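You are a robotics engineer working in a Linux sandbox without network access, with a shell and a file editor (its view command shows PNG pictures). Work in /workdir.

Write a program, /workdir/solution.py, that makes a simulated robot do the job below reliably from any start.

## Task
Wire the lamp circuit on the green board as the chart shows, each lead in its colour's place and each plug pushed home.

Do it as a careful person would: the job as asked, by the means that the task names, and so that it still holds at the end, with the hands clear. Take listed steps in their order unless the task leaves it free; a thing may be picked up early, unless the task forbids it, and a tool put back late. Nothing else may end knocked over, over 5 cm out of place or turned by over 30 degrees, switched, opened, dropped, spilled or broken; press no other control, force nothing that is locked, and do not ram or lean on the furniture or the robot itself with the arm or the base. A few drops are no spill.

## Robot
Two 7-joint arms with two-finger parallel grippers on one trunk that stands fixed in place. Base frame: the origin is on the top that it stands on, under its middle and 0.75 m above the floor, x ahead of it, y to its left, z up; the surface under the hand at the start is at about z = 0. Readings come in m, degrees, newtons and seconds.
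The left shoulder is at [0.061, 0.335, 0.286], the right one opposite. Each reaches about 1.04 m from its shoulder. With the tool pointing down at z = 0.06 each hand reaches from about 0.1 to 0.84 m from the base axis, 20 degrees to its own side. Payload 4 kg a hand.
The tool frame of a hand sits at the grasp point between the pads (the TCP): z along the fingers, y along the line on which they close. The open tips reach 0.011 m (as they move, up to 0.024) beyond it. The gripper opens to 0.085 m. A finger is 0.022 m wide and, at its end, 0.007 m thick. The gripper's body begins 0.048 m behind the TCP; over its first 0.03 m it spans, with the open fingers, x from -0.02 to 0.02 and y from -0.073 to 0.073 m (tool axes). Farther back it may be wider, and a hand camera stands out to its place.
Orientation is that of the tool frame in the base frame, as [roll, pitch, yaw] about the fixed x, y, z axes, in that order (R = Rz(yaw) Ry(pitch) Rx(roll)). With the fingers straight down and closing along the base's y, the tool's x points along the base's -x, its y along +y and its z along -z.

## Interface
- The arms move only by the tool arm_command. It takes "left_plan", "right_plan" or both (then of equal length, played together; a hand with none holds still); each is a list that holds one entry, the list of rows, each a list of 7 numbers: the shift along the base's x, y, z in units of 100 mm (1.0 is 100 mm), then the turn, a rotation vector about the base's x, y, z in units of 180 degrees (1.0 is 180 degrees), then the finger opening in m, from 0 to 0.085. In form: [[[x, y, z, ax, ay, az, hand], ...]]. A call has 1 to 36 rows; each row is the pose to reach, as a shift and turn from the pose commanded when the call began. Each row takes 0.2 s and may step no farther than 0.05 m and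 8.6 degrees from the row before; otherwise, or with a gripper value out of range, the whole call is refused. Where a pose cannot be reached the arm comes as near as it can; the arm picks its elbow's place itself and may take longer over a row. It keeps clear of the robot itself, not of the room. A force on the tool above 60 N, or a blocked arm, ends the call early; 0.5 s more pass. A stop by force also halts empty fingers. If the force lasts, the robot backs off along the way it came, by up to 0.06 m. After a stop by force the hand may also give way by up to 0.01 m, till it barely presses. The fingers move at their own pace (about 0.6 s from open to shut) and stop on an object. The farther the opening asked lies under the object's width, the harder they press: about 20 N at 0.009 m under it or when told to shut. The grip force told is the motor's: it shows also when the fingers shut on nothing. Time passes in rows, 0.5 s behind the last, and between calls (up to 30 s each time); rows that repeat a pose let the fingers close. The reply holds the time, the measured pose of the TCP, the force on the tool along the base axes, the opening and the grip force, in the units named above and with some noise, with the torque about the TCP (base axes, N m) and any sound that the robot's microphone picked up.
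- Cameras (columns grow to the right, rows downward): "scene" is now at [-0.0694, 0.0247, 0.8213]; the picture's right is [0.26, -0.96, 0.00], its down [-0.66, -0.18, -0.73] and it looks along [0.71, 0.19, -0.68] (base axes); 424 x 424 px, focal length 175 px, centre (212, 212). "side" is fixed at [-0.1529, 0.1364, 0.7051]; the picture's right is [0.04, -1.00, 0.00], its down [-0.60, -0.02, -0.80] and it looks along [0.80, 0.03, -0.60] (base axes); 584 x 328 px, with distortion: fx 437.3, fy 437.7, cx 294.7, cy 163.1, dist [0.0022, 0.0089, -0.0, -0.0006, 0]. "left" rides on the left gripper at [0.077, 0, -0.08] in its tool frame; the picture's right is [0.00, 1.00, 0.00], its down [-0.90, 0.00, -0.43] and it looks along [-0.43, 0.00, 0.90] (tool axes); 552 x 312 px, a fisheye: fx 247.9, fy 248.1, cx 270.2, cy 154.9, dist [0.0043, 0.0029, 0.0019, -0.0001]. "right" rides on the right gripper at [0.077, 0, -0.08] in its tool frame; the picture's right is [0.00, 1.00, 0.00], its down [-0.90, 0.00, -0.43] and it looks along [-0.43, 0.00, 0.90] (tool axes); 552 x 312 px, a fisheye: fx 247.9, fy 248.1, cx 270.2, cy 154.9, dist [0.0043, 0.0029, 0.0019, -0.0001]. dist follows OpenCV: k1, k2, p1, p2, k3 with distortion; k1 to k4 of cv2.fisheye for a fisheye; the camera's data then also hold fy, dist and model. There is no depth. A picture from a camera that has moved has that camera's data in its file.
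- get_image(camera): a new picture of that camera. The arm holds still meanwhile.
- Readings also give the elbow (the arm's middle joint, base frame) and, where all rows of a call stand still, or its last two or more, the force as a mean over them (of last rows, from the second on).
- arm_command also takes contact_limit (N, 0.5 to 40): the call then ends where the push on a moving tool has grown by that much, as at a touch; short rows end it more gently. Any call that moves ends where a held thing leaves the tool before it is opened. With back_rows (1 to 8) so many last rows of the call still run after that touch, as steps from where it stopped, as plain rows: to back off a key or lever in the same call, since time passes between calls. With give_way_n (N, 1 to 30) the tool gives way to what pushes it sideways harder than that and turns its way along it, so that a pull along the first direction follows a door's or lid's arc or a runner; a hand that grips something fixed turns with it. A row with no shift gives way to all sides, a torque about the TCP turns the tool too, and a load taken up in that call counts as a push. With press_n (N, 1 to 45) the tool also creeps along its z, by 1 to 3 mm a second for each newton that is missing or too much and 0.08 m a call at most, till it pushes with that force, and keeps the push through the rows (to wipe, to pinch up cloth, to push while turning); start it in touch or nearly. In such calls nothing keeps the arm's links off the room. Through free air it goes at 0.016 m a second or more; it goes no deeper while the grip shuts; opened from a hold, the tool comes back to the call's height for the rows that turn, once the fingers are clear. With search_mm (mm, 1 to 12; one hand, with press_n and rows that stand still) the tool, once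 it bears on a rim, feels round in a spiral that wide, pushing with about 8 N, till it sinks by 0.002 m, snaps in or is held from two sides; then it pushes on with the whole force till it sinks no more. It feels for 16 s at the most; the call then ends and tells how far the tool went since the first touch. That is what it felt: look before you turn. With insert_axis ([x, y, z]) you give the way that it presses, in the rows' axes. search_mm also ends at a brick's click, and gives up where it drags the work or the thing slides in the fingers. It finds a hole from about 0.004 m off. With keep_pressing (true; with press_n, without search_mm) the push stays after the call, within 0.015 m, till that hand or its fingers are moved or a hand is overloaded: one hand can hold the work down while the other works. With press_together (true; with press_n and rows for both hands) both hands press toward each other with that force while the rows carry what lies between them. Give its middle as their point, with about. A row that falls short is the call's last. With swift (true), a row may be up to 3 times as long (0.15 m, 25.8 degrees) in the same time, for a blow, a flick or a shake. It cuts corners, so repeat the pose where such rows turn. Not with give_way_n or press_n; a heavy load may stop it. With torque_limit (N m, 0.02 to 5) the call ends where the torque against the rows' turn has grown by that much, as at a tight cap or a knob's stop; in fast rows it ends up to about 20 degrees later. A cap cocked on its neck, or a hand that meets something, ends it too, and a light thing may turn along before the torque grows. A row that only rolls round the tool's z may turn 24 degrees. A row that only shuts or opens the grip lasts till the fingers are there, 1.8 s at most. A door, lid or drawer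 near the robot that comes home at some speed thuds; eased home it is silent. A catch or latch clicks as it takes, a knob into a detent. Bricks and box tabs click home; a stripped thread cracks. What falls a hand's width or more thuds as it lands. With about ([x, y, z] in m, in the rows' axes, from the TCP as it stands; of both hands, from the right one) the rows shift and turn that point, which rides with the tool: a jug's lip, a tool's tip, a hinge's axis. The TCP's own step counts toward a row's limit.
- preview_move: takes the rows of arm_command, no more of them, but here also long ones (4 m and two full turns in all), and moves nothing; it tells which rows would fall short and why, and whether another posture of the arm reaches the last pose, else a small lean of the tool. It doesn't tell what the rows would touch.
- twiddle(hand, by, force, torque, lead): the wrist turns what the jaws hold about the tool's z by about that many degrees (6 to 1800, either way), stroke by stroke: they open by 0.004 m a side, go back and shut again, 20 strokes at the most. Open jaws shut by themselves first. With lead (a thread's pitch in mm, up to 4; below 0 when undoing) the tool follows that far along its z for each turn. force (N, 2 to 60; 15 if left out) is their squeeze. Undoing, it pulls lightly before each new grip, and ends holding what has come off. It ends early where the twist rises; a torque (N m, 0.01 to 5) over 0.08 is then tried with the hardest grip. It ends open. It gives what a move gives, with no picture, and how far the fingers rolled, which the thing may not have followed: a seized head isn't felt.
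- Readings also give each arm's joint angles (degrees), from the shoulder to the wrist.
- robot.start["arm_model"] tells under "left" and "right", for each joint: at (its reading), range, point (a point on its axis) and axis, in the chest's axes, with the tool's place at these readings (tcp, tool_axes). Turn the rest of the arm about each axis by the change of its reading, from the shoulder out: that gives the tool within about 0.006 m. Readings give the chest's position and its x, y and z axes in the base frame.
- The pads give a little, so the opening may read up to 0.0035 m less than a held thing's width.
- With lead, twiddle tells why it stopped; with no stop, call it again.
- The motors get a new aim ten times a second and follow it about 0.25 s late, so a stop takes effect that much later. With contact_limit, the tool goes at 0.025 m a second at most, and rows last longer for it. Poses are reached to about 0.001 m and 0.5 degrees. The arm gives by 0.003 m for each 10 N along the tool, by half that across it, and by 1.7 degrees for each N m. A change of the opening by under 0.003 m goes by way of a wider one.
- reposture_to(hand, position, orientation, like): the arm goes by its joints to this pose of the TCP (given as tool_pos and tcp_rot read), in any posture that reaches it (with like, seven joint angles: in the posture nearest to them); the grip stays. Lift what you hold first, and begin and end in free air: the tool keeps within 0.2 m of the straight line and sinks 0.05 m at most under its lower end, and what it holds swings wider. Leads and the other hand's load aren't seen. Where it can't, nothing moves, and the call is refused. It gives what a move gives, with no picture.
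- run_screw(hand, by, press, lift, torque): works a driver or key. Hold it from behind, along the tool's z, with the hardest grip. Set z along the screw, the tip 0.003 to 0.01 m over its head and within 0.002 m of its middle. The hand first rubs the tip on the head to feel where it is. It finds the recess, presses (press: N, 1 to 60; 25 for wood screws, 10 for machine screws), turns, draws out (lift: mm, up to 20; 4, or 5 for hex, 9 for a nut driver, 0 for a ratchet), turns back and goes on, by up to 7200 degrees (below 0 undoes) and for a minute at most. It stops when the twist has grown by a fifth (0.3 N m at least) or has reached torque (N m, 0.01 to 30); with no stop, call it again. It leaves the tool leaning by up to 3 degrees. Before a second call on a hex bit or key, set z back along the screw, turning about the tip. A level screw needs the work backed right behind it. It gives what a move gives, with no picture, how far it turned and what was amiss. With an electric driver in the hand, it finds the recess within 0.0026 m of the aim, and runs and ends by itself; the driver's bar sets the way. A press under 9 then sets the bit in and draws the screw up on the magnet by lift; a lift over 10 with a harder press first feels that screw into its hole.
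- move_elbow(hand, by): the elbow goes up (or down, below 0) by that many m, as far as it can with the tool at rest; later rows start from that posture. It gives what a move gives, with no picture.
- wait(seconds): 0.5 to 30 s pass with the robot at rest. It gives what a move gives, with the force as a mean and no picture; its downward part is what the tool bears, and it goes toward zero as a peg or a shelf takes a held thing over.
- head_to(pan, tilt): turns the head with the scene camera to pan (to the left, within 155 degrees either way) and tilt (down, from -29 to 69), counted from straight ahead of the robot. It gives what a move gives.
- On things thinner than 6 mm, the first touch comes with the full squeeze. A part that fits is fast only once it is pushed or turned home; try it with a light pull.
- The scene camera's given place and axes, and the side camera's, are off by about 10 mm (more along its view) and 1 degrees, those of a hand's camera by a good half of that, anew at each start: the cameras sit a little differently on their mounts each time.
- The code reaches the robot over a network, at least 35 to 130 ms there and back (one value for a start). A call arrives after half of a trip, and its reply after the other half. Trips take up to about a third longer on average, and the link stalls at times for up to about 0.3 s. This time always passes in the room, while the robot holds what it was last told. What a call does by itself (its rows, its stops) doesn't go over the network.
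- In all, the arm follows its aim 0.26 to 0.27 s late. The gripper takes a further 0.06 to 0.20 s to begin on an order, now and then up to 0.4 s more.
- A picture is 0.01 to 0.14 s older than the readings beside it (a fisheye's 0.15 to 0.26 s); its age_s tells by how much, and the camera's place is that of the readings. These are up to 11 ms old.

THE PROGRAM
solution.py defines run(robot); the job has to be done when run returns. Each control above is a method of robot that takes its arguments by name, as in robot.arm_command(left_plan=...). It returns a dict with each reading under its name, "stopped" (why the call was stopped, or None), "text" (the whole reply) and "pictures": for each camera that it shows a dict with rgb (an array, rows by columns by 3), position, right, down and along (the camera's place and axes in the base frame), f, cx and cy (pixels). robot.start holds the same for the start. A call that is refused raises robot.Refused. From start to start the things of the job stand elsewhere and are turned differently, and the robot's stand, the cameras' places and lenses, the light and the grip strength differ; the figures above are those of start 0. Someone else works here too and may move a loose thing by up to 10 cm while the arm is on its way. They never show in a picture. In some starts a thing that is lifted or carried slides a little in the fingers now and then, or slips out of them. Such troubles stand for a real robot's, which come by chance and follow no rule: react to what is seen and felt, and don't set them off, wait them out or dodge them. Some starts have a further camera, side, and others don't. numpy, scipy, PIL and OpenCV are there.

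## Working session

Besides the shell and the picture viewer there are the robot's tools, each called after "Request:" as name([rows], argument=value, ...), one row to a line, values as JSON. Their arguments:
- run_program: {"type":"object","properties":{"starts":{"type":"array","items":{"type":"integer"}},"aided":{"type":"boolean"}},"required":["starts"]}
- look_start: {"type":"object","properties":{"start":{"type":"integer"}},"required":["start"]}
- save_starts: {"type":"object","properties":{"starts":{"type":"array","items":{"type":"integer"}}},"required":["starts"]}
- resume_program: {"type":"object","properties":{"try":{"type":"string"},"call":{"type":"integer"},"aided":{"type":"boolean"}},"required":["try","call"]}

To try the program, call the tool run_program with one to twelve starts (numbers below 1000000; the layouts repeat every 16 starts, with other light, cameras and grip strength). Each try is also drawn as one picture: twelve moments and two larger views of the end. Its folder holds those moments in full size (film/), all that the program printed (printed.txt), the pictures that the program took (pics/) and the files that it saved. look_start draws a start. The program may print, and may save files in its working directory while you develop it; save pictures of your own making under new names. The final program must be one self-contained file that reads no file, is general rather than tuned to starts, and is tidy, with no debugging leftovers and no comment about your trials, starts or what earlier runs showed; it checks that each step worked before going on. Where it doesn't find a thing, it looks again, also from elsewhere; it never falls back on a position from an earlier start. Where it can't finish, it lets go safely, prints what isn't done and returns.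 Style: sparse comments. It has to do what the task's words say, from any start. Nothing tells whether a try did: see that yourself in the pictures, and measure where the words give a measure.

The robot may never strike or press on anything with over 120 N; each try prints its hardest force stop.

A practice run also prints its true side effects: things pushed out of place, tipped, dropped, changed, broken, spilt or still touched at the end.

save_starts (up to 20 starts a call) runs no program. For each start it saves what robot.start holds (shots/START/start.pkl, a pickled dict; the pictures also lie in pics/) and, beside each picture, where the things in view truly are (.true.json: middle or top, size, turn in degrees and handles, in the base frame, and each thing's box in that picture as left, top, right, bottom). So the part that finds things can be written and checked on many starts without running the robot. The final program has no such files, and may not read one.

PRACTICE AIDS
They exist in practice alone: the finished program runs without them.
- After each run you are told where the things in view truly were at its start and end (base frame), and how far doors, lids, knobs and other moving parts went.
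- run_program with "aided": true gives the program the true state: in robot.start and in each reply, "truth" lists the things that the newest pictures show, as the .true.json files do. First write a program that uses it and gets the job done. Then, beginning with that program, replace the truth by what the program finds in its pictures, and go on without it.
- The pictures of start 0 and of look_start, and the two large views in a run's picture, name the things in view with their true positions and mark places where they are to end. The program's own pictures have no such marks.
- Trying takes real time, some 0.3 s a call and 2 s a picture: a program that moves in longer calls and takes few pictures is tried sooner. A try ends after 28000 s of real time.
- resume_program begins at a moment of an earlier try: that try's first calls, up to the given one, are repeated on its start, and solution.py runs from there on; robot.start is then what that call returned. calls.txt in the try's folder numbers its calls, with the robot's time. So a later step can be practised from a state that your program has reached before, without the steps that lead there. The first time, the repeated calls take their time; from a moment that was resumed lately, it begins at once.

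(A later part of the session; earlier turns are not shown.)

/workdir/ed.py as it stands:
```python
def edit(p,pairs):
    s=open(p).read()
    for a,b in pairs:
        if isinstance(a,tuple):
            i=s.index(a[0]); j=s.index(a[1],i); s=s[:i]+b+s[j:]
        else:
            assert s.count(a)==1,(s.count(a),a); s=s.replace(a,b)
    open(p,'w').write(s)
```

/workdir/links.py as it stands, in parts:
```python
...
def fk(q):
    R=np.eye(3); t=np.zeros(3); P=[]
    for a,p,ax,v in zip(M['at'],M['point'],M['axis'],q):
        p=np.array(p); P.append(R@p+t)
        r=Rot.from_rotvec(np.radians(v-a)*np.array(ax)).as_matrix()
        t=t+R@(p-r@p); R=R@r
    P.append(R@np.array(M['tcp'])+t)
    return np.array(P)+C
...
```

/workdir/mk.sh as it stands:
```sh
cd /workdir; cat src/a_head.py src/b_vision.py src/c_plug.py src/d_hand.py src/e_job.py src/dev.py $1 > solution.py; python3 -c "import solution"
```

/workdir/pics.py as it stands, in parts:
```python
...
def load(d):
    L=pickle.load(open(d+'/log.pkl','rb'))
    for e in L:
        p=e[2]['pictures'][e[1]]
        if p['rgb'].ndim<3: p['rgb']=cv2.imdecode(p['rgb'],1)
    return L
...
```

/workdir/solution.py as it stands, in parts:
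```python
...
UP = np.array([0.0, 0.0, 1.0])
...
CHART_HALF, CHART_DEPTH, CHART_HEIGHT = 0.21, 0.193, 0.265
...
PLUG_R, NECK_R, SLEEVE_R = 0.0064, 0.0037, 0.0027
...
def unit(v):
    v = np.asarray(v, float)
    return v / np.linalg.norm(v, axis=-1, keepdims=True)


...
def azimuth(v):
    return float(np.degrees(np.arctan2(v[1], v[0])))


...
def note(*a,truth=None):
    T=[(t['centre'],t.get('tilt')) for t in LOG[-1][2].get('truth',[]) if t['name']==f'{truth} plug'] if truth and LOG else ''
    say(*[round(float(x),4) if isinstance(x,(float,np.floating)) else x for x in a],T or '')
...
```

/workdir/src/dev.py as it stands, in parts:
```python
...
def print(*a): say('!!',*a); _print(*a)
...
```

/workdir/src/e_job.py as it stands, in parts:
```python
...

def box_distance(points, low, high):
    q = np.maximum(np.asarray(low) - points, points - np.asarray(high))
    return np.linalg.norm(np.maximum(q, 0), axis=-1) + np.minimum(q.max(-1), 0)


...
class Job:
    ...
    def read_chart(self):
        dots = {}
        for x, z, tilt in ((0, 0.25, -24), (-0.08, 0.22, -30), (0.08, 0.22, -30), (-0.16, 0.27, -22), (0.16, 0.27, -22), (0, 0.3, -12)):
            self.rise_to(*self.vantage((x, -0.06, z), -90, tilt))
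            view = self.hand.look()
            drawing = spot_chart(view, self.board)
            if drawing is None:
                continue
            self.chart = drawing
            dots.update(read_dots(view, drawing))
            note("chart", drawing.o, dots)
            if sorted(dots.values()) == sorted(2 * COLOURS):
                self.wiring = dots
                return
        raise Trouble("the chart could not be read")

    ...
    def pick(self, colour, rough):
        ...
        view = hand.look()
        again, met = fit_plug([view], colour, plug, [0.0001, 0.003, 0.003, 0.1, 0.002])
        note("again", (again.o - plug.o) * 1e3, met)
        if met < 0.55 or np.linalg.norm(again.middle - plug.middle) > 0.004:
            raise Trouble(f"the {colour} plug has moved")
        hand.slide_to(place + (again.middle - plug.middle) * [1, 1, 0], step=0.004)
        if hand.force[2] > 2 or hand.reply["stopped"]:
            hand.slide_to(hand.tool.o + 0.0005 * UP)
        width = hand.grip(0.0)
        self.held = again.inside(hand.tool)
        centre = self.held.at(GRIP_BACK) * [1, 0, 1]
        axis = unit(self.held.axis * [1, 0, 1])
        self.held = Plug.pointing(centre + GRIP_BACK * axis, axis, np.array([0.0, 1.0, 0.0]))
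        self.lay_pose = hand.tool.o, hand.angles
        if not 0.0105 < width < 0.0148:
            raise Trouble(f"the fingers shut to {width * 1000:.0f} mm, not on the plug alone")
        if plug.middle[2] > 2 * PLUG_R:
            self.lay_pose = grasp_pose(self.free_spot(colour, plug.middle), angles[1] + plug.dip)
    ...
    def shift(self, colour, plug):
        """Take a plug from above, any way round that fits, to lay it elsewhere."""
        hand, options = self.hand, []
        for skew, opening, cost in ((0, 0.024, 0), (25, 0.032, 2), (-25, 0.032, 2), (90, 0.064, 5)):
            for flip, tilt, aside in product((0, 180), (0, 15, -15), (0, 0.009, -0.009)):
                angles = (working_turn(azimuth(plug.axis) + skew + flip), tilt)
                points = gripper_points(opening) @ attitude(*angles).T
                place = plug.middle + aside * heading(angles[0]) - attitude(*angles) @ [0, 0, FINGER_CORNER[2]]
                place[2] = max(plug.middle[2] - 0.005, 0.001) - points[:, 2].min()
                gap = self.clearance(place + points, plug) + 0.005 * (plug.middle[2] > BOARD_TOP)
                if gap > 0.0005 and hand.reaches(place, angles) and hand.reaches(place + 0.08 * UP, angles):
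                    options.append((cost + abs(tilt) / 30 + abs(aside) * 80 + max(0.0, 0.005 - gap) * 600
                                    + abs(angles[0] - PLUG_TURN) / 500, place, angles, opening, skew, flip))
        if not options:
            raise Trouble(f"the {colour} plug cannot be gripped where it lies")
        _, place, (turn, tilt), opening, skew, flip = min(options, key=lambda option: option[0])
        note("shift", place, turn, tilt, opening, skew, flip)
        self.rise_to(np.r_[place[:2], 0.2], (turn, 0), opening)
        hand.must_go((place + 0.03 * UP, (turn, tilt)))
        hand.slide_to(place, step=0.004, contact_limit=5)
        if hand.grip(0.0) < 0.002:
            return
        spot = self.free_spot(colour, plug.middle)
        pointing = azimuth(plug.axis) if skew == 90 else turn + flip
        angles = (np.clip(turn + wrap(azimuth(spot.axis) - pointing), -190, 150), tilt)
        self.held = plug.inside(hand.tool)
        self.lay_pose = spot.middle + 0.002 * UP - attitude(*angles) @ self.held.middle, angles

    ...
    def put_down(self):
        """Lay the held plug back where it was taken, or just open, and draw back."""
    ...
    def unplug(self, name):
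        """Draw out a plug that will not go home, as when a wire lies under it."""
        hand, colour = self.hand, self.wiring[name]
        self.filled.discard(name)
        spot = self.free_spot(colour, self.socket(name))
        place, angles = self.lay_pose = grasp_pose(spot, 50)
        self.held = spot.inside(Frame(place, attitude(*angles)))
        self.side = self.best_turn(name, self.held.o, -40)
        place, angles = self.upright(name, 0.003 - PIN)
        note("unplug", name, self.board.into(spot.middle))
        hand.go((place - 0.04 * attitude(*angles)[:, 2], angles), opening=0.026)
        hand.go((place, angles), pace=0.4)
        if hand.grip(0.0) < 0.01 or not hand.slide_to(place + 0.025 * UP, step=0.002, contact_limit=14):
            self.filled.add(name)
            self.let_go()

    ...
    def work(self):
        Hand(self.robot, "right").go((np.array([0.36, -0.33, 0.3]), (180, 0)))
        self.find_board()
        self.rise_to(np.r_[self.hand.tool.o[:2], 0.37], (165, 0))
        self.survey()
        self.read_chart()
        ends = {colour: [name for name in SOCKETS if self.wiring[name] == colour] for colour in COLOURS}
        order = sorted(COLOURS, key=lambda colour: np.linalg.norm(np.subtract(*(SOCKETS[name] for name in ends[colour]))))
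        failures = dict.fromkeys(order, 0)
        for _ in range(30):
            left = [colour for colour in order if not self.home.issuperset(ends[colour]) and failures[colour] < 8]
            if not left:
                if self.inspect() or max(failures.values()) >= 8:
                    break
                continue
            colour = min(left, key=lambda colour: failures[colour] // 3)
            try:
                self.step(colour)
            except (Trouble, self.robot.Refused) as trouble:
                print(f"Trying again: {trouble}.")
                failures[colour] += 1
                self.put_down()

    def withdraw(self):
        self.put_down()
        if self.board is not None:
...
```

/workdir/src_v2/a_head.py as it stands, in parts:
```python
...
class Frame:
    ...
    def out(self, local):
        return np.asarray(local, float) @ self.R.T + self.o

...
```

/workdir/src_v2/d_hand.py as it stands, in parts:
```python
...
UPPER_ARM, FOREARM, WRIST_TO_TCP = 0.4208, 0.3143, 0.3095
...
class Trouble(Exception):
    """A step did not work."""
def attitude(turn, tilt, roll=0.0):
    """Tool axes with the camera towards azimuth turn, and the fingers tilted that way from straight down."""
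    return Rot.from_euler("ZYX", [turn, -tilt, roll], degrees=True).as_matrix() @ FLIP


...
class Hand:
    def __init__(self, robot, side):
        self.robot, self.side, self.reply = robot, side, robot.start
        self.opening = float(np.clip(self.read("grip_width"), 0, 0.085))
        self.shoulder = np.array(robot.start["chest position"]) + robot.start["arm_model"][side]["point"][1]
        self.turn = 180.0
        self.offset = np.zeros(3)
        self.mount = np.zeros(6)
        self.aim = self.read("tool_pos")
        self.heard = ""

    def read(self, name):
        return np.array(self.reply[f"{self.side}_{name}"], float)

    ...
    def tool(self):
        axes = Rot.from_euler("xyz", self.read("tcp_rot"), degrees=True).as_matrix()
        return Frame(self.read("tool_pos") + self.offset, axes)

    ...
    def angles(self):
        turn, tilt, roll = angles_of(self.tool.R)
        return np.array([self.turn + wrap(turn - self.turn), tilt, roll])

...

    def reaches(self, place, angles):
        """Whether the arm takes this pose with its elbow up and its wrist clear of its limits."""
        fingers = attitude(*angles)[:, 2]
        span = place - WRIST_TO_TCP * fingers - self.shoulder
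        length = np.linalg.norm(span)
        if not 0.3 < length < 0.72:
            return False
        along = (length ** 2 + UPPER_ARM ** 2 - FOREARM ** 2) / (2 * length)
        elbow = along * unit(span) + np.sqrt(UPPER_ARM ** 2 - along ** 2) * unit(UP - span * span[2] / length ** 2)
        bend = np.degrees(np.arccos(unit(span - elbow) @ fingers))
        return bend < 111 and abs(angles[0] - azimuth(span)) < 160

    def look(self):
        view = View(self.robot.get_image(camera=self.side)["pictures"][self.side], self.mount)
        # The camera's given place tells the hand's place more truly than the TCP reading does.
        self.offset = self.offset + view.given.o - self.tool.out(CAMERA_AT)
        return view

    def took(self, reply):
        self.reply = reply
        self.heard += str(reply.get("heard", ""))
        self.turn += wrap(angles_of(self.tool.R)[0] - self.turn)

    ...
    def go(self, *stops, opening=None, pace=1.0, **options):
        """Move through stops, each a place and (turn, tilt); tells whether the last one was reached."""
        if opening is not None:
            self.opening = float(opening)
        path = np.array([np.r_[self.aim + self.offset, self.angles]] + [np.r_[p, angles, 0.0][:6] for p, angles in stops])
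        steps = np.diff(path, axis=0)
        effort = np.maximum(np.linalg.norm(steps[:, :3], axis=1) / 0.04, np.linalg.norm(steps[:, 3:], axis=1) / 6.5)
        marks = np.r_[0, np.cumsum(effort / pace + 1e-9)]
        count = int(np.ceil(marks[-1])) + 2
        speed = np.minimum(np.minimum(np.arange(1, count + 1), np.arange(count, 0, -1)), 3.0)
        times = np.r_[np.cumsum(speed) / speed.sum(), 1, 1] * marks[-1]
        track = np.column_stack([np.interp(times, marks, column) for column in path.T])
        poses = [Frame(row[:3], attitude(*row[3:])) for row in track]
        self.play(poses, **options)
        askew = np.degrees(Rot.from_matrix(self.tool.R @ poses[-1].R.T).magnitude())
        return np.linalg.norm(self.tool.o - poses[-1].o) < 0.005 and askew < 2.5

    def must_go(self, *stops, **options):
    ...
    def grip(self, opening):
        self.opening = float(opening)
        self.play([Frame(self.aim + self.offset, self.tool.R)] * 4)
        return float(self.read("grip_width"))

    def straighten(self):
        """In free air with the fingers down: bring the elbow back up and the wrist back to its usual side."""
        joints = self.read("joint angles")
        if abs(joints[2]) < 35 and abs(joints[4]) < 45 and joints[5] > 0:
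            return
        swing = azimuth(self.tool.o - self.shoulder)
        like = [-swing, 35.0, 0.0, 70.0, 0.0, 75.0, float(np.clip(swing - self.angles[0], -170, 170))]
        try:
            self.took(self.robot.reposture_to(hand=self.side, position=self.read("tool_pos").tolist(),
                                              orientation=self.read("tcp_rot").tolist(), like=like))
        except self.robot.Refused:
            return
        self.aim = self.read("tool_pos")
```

```bash
cd /workdir && cat runs/030_start40/notes.txt | cut -c1-220
```

```text
[0.339  0.5416 0.5211]
   #1 120.2 move l  [0.7067, 0.4212, 0.0796] [-45  28   0] F [-0.7, 0.2, 1.1] w 0.0406 0.1 q [-21  52  -2  76 -34  45  88] e 0.5452  {'left hand out of reach, approached as far as the arm can': 'row 1'}
[0.3673 0.4568 0.5452] 2, 106.5, 32.7, 83.9, 137.5]
right_elbow: [0.1321, -0.5475, 0.6369]
chest position: [-0.0001, -0.0, 0.2858]
chest axes: [[1.0, 0.0, 0.0], [0.0, 1.0, 0.0], [0.0, 0.0, 1.0]]
head pan, tilt: [13.5, 39.7]
   #2 122.4 arm_ l  [0.7742, 0.4265, 0.0784] [-43  50   0] F [-0.01, 0.17, 0.1] w 0.0406 0.1 q [-36  63 -20  71 -49  40 108] e 0.4758  
[0.3606 0.5518 0.4758]
   #3 124.1 arm_ l  [0.772, 0.4277, 0.042] [-43  50   0] F [-0.22, -0.09, -0.24] w 0.0406 0.1 q [-36  67 -22  71 -50  38 112] e 0.454  
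[0.3682 0.5635 0.454 ]
   #4 125.7 arm_ l  [0.7716, 0.4284, 0.0755] [-43  50   0] F [0.16, -0.15, 0.06] w 0.0406 0.2 q [-36  63 -20  71 -48  40 108] e 0.4782  
[0.3623 0.5539 0.4782]
   #5 126.8 move l  [0.7715, 0.4285, 0.0754] [-43  50   0] F [-0.5, -0.1, 0.8] w 0.0406 0.0 q [-33  62 -15  71 -54  43 112] e 0.4814  {'left hand out of reach, approached as far as the arm can': 'row 1'}
[0.3679 0.535  0.4814] 2, 106.5, 32.7, 83.9, 137.5]
right_elbow: [0.1321, -0.5475, 0.6369]
chest position: [-0.0001, -0.0, 0.2858]
chest axes: [[1.0, 0.0, 0.0], [0.0, 1.0, 0.0], [0.0, 0.0, 1.0]]
head pan, tilt: [13.5, 39.7]
   #6 128.6 arm_ l  [0.7708, 0.4277, 0.0421] [-43  50   0] F [0.1, 0.08, 0.16] w 0.0406 0.0 q [-34  66 -16  72 -56  40 115] e 0.4639  
[0.3736 0.5471 0.4639]
   #7 129.9 arm_ l  [0.7708, 0.4278, 0.0423] [-43  50   0] F [0.3, 0.16, -0.24] w 0.0406 0.1 q [-34  66 -16  72 -55  40 115] e 0.4639  
[0.3736 0.5471 0.4639]
   #8 131.3 arm_ l  [0.7708, 0.4278, 0.0423] [-43  50   0] F [0.01, 0.09, -0.01] w 0.0406 0.0 q [-34  66 -16  72 -55  40 115] e 0.4639  
[0.3736 0.5471 0.4639]
   #9 132.6 arm_ l  [0.7708, 0.4278, 0.0423] [-43  50   0] F [0.03, -0.2, -0.04] w 0.0406 0.0 q [-34  66 -16  72 -55  40 115] e 0.4639  
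[0.3736 0.5471 0.4639]
   #10 134.2 arm_ l  [0.7724, 0.4275, 0.0768] [-43  50   0] F [-0.58, 0.27, 0.27] w 0.0409 0.1 q [-33  62 -14  72 -56  43 112] e 0.4832  
[0.3678 0.5366 0.4832]
   #11 137.2 arm_ l  [0.6678, 0.3565, 0.3127] [-39   3   0] F [-0.34, 0.33, 0.41] w 0.0404 0.1 q [  3  42  17  44 -14  93  48] e 0.5949  
[0.3469 0.3224 0.5949]
   #12 138.0 move l  [0.6678, 0.3565, 0.3124] [-39   3   0] F [0.2, 0.6, 0.6] w 0.0404 0.1 q [  3  42  17  44 -14  93  48] e 0.5953  {'left hand out of reach, approached as far as the arm can': 'row 1'}
[0.3428 0.3219 0.5953] 2, 106.5, 32.7, 84.0, 137.5]
right_elbow: [0.1321, -0.5475, 0.6369]
chest position: [-0.0001, -0.0, 0.2858]
chest axes: [[1.0, 0.0, 0.0], [0.0, 1.0, 0.0], [0.0, 0.0, 1.0]]
head pan, tilt: [13.5, 39.7]
   #13 143.4 arm_ l  [0.5694, 0.1045, 0.0987] [-135   28    0] F [0.03, -0.19, -0.03] w 0.0404 0.1 q [  6  57 -12  62 -14  77 126] e 0.5189  
[0.4095 0.2999 0.5189]
   #14 144.2 move l  [0.5695, 0.1046, 0.0988] [-135   28    0] F [0.2, -0.3, -0.5] w 0.0404 0.1 q [  6  57 -12  62 -14  77 126] e 0.5189  {'left hand out of reach, approached as far as the arm can': 'row 1'}
[0.4095 0.2999 0.5189] 3, 106.5, 32.7, 84.0, 137.5]
right_elbow: [0.1321, -0.5475, 0.6369]
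chest position: [-0.0001, -0.0, 0.2858]
chest axes: [[1.0, 0.0, 0.0], [0.0, 1.0, 0.0], [0.0, 0.0, 1.0]]
head pan, tilt: [13.5, 39.7]
   #15 146.6 arm_ l  [0.4607, 0.2214, 0.0799] [-140   28    0] F [-0.18, 0.28, -0.28] w 0.0404 0.0 q [ -6  46 -13  92 -11  64 142] e 0.5802  
[0.3596 0.3685 0.5802]
   #16 147.5 move l  [0.4608, 0.2213, 0.0798] [-140   28    0] F [0.0, 0.0, -0.5] w 0.0404 0.1 q [ -6  46 -13  92 -11  64 142] e 0.5802  {'left hand out of reach, approached as far as the arm can': 'row 1'}
[0.3596 0.3685 0.5802] 3, 106.5, 32.7, 84.0, 137.5]
right_elbow: [0.1321, -0.5475, 0.6369]
chest position: [-0.0001, -0.0, 0.2858]
chest axes: [[1.0, 0.0, 0.0], [0.0, 1.0, 0.0], [0.0, 0.0, 1.0]]
head pan, tilt: [13.5, 39.7]
   #17 149.6 arm_ l  [0.4629, 0.1545, 0.0779] [-138   50    0] F [0.27, -0.29, 0.24] w 0.0404 0.0 q [ -8  61 -18  76 -20  81 142] e 0.4907  
[0.4233 0.3823 0.4907]
   #18 150.7 move l  [0.4632, 0.1541, 0.0777] [-138   50    0] F [-0.2, 0.1, -0.1] w 0.0404 0.0 q [ -4  60 -11  76 -25  83 146] e 0.4979  {'left hand out of reach, approached as far as the arm can': 'row 1'}
[0.422  0.3621 0.4979] 3, 106.5, 32.7, 84.0, 137.5]
right_elbow: [0.1321, -0.5475, 0.6369]
chest position: [-0.0001, -0.0, 0.2858]
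chest axes: [[1.0, 0.0, 0.0], [0.0, 1.0, 0.0], [0.0, 0.0, 1.0]]
head pan, tilt: [13.5, 39.7]
```

```bash
cd /workdir && cat > l2.py <<'EOF'
from links import *
def face_of(d):
    L=pickle.load(open(d+'/log.pkl','rb')); ch=S.Frame(*L[-1][3]['chart'])
    x,y=np.meshgrid(np.linspace(-.21,.21,60),np.linspace(-.165,.138,20)); return ch.out(np.stack([x,y,0*x],-1)).reshape(-1,3),ch
def qs(d):
    for l in open(d+'/notes.txt'):
        m=re.match(r'\s+#(\d+) [\d.]+ \w+ l .* q \[(.*?)\]',l)
        if m: yield m.group(1),[float(v) for v in m.group(2).split()],'leant' in l
def gap(q,face):
    P=fk(q); pts=np.linspace(P[1],P[3],43); D=np.linalg.norm(pts[:,None]-face,axis=2); i,j=np.unravel_index(D.argmin(),D.shape)
    return round(float(D.min()),3),int(i),face[j]
if __name__=='__main__':
    face,ch=face_of('runs/016_start40'); print(ch.out([[-.21,.138,0],[.21,.138,0],[-.21,-.165,0]]))
    for n,q,le in qs('runs/016_start40'):
        g=gap(q,face)
        if g[0]<0.1: print(n,q,g,le)
    for n,q,le in qs('runs/030_start40'): print(n,q,gap(q,face))
    for d in sorted(glob.glob('runs/016*')+glob.glob('runs/022*')):
        try: face,ch=face_of(d)
        except: continue
        b=min(((gap(q,face),n) for n,q,_ in qs(d)),key=lambda t:t[0][0])
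        print(d,int(d.split('start')[1])%16,b,'corner',ch.out([-.21,.138,0]),np.linalg.norm(ch.out([-.21,.138,0])-[.061,.335,.286]).round(3))
EOF
python3 l2.py
```

```text
[[0.095 0.457 0.265]
 [0.402 0.744 0.265]
 [0.197 0.347 0.002]]
46 [-48.0, 72.0, -50.0, 71.0, -3.0, 31.0, 80.0] (0.078, 11, array([0.095, 0.457, 0.265])) False
47 [-48.0, 75.0, -50.0, 71.0, -2.0, 29.0, 81.0] (0.074, 11, array([0.095, 0.457, 0.265])) False
49 [-48.0, 77.0, -50.0, 70.0, -2.0, 28.0, 82.0] (0.071, 11, array([0.095, 0.457, 0.265])) True
50 [-48.0, 78.0, -50.0, 70.0, -2.0, 29.0, 83.0] (0.07, 11, array([0.095, 0.457, 0.265])) True
51 [-49.0, 74.0, -50.0, 71.0, -2.0, 31.0, 81.0] (0.074, 11, array([0.095, 0.457, 0.265])) True
100 [-36.0, 70.0, -59.0, 98.0, 8.0, 31.0, 86.0] (0.095, 9, array([0.095, 0.457, 0.265])) False
101 [-35.0, 74.0, -57.0, 98.0, 9.0, 28.0, 88.0] (0.092, 9, array([0.095, 0.457, 0.265])) False
103 [-35.0, 76.0, -56.0, 97.0, 10.0, 28.0, 89.0] (0.091, 9, array([0.095, 0.457, 0.265])) False
104 [-35.0, 76.0, -57.0, 97.0, 10.0, 28.0, 89.0] (0.091, 9, array([0.095, 0.457, 0.265])) False
105 [-37.0, 72.0, -58.0, 97.0, 9.0, 31.0, 88.0] (0.092, 9, array([0.095, 0.457, 0.265])) False
1 [-21.0, 52.0, -2.0, 76.0, -34.0, 45.0, 88.0] (0.12, 5, array([0.095, 0.457, 0.265]))
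2 [-36.0, 63.0, -20.0, 71.0, -49.0, 40.0, 108.0] (0.101, 8, array([0.095, 0.457, 0.265]))
3 [-36.0, 67.0, -22.0, 71.0, -50.0, 38.0, 112.0] (0.097, 9, array([0.095, 0.457, 0.265]))
4 [-36.0, 63.0, -20.0, 71.0, -48.0, 40.0, 108.0] (0.101, 8, array([0.095, 0.457, 0.265]))
5 [-33.0, 62.0, -15.0, 71.0, -54.0, 43.0, 112.0] (0.105, 8, array([0.095, 0.457, 0.265]))
6 [-34.0, 66.0, -16.0, 72.0, -56.0, 40.0, 115.0] (0.1, 8, array([0.095, 0.457, 0.265]))
7 [-34.0, 66.0, -16.0, 72.0, -55.0, 40.0, 115.0] (0.1, 8, array([0.095, 0.457, 0.265]))
8 [-34.0, 66.0, -16.0, 72.0, -55.0, 40.0, 115.0] (0.1, 8, array([0.095, 0.457, 0.265]))
9 [-34.0, 66.0, -16.0, 72.0, -55.0, 40.0, 115.0] (0.1, 8, array([0.095, 0.457, 0.265]))
10 [-33.0, 62.0, -14.0, 72.0, -56.0, 43.0, 112.0] (0.105, 8, array([0.095, 0.457, 0.265]))
11 [3.0, 42.0, 17.0, 44.0, -14.0, 93.0, 48.0] (0.128, 0, array([0.101, 0.452, 0.251]))
12 [3.0, 42.0, 17.0, 44.0, -14.0, 93.0, 48.0] (0.128, 0, array([0.101, 0.452, 0.251]))
13 [6.0, 57.0, -12.0, 62.0, -14.0, 77.0, 126.0] (0.128, 0, array([0.101, 0.452, 0.251]))
14 [6.0, 57.0, -12.0, 62.0, -14.0, 77.0, 126.0] (0.128, 0, array([0.101, 0.452, 0.251]))
15 [-6.0, 46.0, -13.0, 92.0, -11.0, 64.0, 142.0] (0.127, 2, array([0.095, 0.457, 0.265]))
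16 [-6.0, 46.0, -13.0, 92.0, -11.0, 64.0, 142.0] (0.127, 2, array([0.095, 0.457, 0.265]))
17 [-8.0, 61.0, -18.0, 76.0, -20.0, 81.0, 142.0] (0.124, 3, array([0.101, 0.452, 0.251]))
18 [-4.0, 60.0, -11.0, 76.0, -25.0, 83.0, 146.0] (0.126, 3, array([0.101, 0.452, 0.251]))
runs/016_start32 0 ((0.11, 6, array([0.047, 0.454, 0.252])), '48') corner [0.042 0.46  0.266] 0.128
runs/016_start33 1 ((0.092, 9, array([0.073, 0.459, 0.266])), '46') corner [0.073 0.459 0.266] 0.126
runs/016_start34 2 ((0.149, 10, array([0.102, 0.507, 0.251])), '109') corner [0.097 0.513 0.265] 0.183
runs/016_start35 3 ((0.142, 13, array([0.105, 0.522, 0.265])), '48') corner [0.105 0.522 0.265] 0.193
runs/016_start37 5 ((0.096, 12, array([0.133, 0.467, 0.266])), '106') corner [0.133 0.467 0.266] 0.152
runs/016_start39 7 ((0.084, 7, array([0.065, 0.441, 0.266])), '48') corner [0.065 0.441 0.266] 0.108
runs/016_start40 8 ((0.07, 11, array([0.095, 0.457, 0.265])), '50') corner [0.095 0.457 0.265] 0.129
runs/016_start41 9 ((0.086, 9, array([0.086, 0.457, 0.266])), '106') corner [0.086 0.457 0.266] 0.126
runs/016_start43 11 ((0.088, 20, array([0.21 , 0.491, 0.265])), '139') corner [0.21  0.491 0.265] 0.217
runs/022_start44 12 ((0.081, 9, array([0.099, 0.443, 0.266])), '49') corner [0.099 0.443 0.266] 0.116
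runs/022_start45 13 ((0.157, 13, array([0.149, 0.514, 0.252])), '208') corner [0.144 0.52  0.266] 0.204
runs/022_start46 14 ((0.186, 13, array([0.093, 0.555, 0.252])), '109') corner [0.089 0.561 0.266] 0.229
runs/022_start47 15 ((0.146, 21, array([0.191, 0.548, 0.266])), '105') corner [0.191 0.548 0.266] 0.251
runs/022_start48 0 ((0.104, 7, array([0.047, 0.455, 0.253])), '53') corner [0.042 0.461 0.266] 0.128
runs/022_start49 1 ((0.107, 7, array([0.074, 0.46 , 0.267])), '243') corner [0.074 0.46  0.267] 0.127
runs/022_start50 2 ((0.166, 7, array([0.104, 0.508, 0.252])), '109') corner [0.098 0.514 0.266] 0.184
runs/022_start51 3 ((0.147, 12, array([0.115, 0.507, 0.238])), '23') corner [0.105 0.518 0.266] 0.19
runs/022_start53 5 ((0.096, 12, array([0.132, 0.468, 0.266])), '100') corner [0.132 0.468 0.266] 0.152
runs/022_start54 6 ((0.128, 9, array([0.122, 0.476, 0.266])), '100') corner [0.122 0.476 0.266] 0.155
runs/022_start56 8 ((0.086, 10, array([0.095, 0.456, 0.264])), '291') corner [0.095 0.456 0.264] 0.128
runs/022_start58 10 ((0.071, 8, array([0.096, 0.431, 0.266])), '104') corner [0.096 0.431 0.266] 0.104
```

```bash
cd /workdir && cp -r src src_v3 && python3 - <<'EOF'
from ed import edit
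edit('src/d_hand.py',[
('''        self.heard = ""

''','''        self.heard = ""
        self.ridge = None

'''),
(('    def reaches(self','    def look(self)'),'''    def highest_elbow(self, wrist):
        span = wrist - self.shoulder
        length = np.linalg.norm(span)
        along = min(UPPER_ARM, (length ** 2 + UPPER_ARM ** 2 - FOREARM ** 2) / (2 * length))
        return self.shoulder + along * unit(span) + np.sqrt(UPPER_ARM ** 2 - along ** 2) * unit(UP - span * span[2] / length ** 2)

    def reaches(self, place, angles):
        """Whether the arm takes this pose with its elbow up and its wrist clear of its limits."""
        fingers = attitude(*angles)[:, 2]
        wrist = place - WRIST_TO_TCP * fingers
        if not 0.3 < np.linalg.norm(wrist - self.shoulder) < 0.72:
            return False
        bend = np.degrees(np.arccos(unit(wrist - self.highest_elbow(wrist)) @ fingers))
        return bend < 111 and abs(angles[0] - azimuth(wrist - self.shoulder)) < 160

    def mind_elbow(self):
        """Raise the elbow where the upper arm would otherwise sink onto the chart's ridge."""
        now, best = (np.linalg.norm(np.linspace(self.shoulder, elbow, 22)[:, None] - self.ridge, axis=2).min()
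                     for elbow in (self.read("elbow"), self.highest_elbow(self.tool.out([0, 0, -WRIST_TO_TCP]))))
        note("elbow", now, best)
        if now < min(0.12, best - 0.006):
            self.took(self.robot.move_elbow(hand=self.side, by=0.07))

'''),
('''        return np.linalg.norm(self.tool.o - poses[-1].o) < 0.005 and askew < 2.5
''','''        there = np.linalg.norm(self.tool.o - poses[-1].o) < 0.005 and askew < 2.5
        if there and self.ridge is not None:
            self.mind_elbow()
        return there
'''),
('''    def straighten(self):''','''    def shut_on(self, width):
        """Meet a thing of about this width softly, then squeeze; gives the width between the fingers."""
        self.grip(width - 0.0013)
        return self.grip(0.0)

    def straighten(self):'''),
])
edit('src/e_job.py',[
(('POKES = ','\n\n\ndef box_distance'),'''POKES = sorted(((0.0013 * i - 0.0005, 0.0015 * (j + i % 2 / 2)) for i in range(-6, 7) for j in range(-1, 2)),
               key=lambda spot: np.log1p((spot[0] / 0.0015 + 0.7) ** 2) + (spot[1] / 0.0009) ** 2)[:25]'''),
('''            self.chart = drawing
''','''            self.chart = drawing
            self.hand.ridge = drawing.out([(x, 0.14, 0) for x in np.linspace(-CHART_HALF, CHART_HALF, 22)])
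'''),
('''        width = hand.grip(0.0)
        self.held = again''','''        width = hand.shut_on(2 * PLUG_R)
        self.held = again'''),
("        if hand.grip(0.0) < 0.002:\n","        if hand.shut_on(2 * PLUG_R) < 0.002:\n"),
("            width = hand.grip(0.0)\n","            width = hand.shut_on(2 * NECK_R)\n"),
("if hand.grip(0.0) < 0.01 or","if hand.shut_on(2 * PLUG_R) < 0.01 or"),
('''                failures[colour] += 1
                self.put_down()
''','''                failures[colour] += 1
                self.put_down()
            if self.hand.read("grip_width") < self.hand.opening - 0.01:
                raise Trouble("the fingers do not open")
'''),
])
EOF
sh mk.sh; python3 -c "
import solution as S, numpy as np
print(np.round(np.array(S.POKES)*1e3,1).tolist())"; cat sum.py
```

```text
[[-0.5, 0.0], [-1.8, -0.8], [-1.8, 0.8], [-3.1, 0.0], [0.8, -0.8], [0.8, 0.8], [2.1, 0.0], [-5.7, 0.0], [-4.4, -0.8], [-4.4, 0.8], [4.7, 0.0], [-0.5, -1.5], [-0.5, 1.5], [3.4, -0.8], [3.4, 0.8], [-8.3, 0.0], [7.3, 0.0], [-7.0, -0.8], [-7.0, 0.8], [-3.1, -1.5], [-3.1, 1.5], [6.0, -0.8], [6.0, 0.8], [2.1, -1.5], [2.1, 1.5]]
# short digest of runs
import sys,re,glob
for d in sys.argv[1:]:
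    N=open(d+'/notes.txt').read().split('\n')
    t=[l.split()[1] for l in N if re.match(r'   #\d+ [\d.]+ ',l)][-1]
    print('##',d,'t',t,'takes',sum(l.startswith('== take') for l in N),'push',[l.split()[2] for l in N if l.startswith('== push')],'pokes',sum(l.startswith('spot') for l in N),'freed',sum(l.startswith('freed') for l in N))
    pic=None
    for l in N:
        if re.match(r'   #\d+ pic',l): pic=l.split()[-1]
        if l.startswith(('!!','pin is')) or 'out of reach' in l or ('stopped' in l and 'as much as was asked' not in l): print('   ',pic,l[:170].strip())
        if l.startswith('hold'):
            v=[float(x) for x in re.search(r'\[([^\]]*)\]',l).group(1).split()]
            if max(map(abs,v))>1.5: print('   ',pic,l[:170])
```

```bash
cd /workdir && python3 - <<'EOF'
from ed import edit
edit('sum.py',[("'freed',sum(l.startswith('freed') for l in N))","'freed',sum(l.startswith('freed') for l in N),'lifts',sum(' move l' in l for l in N),'gap',min([float(l.split()[1]) for l in N if l.startswith('elbow')]+[9]))"),
("or 'out of reach' in l or","or ('out of reach' in l and ' move l' not in l) or re.search(r\"\\{'(?!contact_limit|heard': 'snap'|left hand out of|stops so far)\",l) and l.startswith('   #') or"),
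("print('   ',pic,l[:170].strip())","print('   ',pic,l[:260].strip())")])
EOF
python3 sum.py runs/016_start40
```

```text
## runs/016_start40 t 382.5 takes 6 push [] pokes 0 freed 2 lifts 0 gap 9
    17 #49 124.3 arm_ l  [0.7706, 0.4288, 0.0245] [-43  50   0] F [-0.12, 0.23, -0.15] w 0.0296 0.1 q [-48  77 -50  70  -2  28  82]  {'the left upper arm leant on something, u': ''}
    17 #50 126.1 arm_ l  [0.7706, 0.4287, 0.0248] [-44  50   0] F [0.2, 0.23, 0.18] w 0.0125 26.1 q [-48  78 -50  70  -2  29  83]  {'the left upper arm leant on something, u': ''}
    17 #51 127.9 arm_ l  [0.7629, 0.4364, 0.0534] [-44  50   0] F [-0.09, -0.25, -0.07] w 0.0125 26.1 q [-49  74 -50  71  -2  31  81]  {'the left upper arm leant on something, u': ''}
    58 !! All six plugs are home.
```

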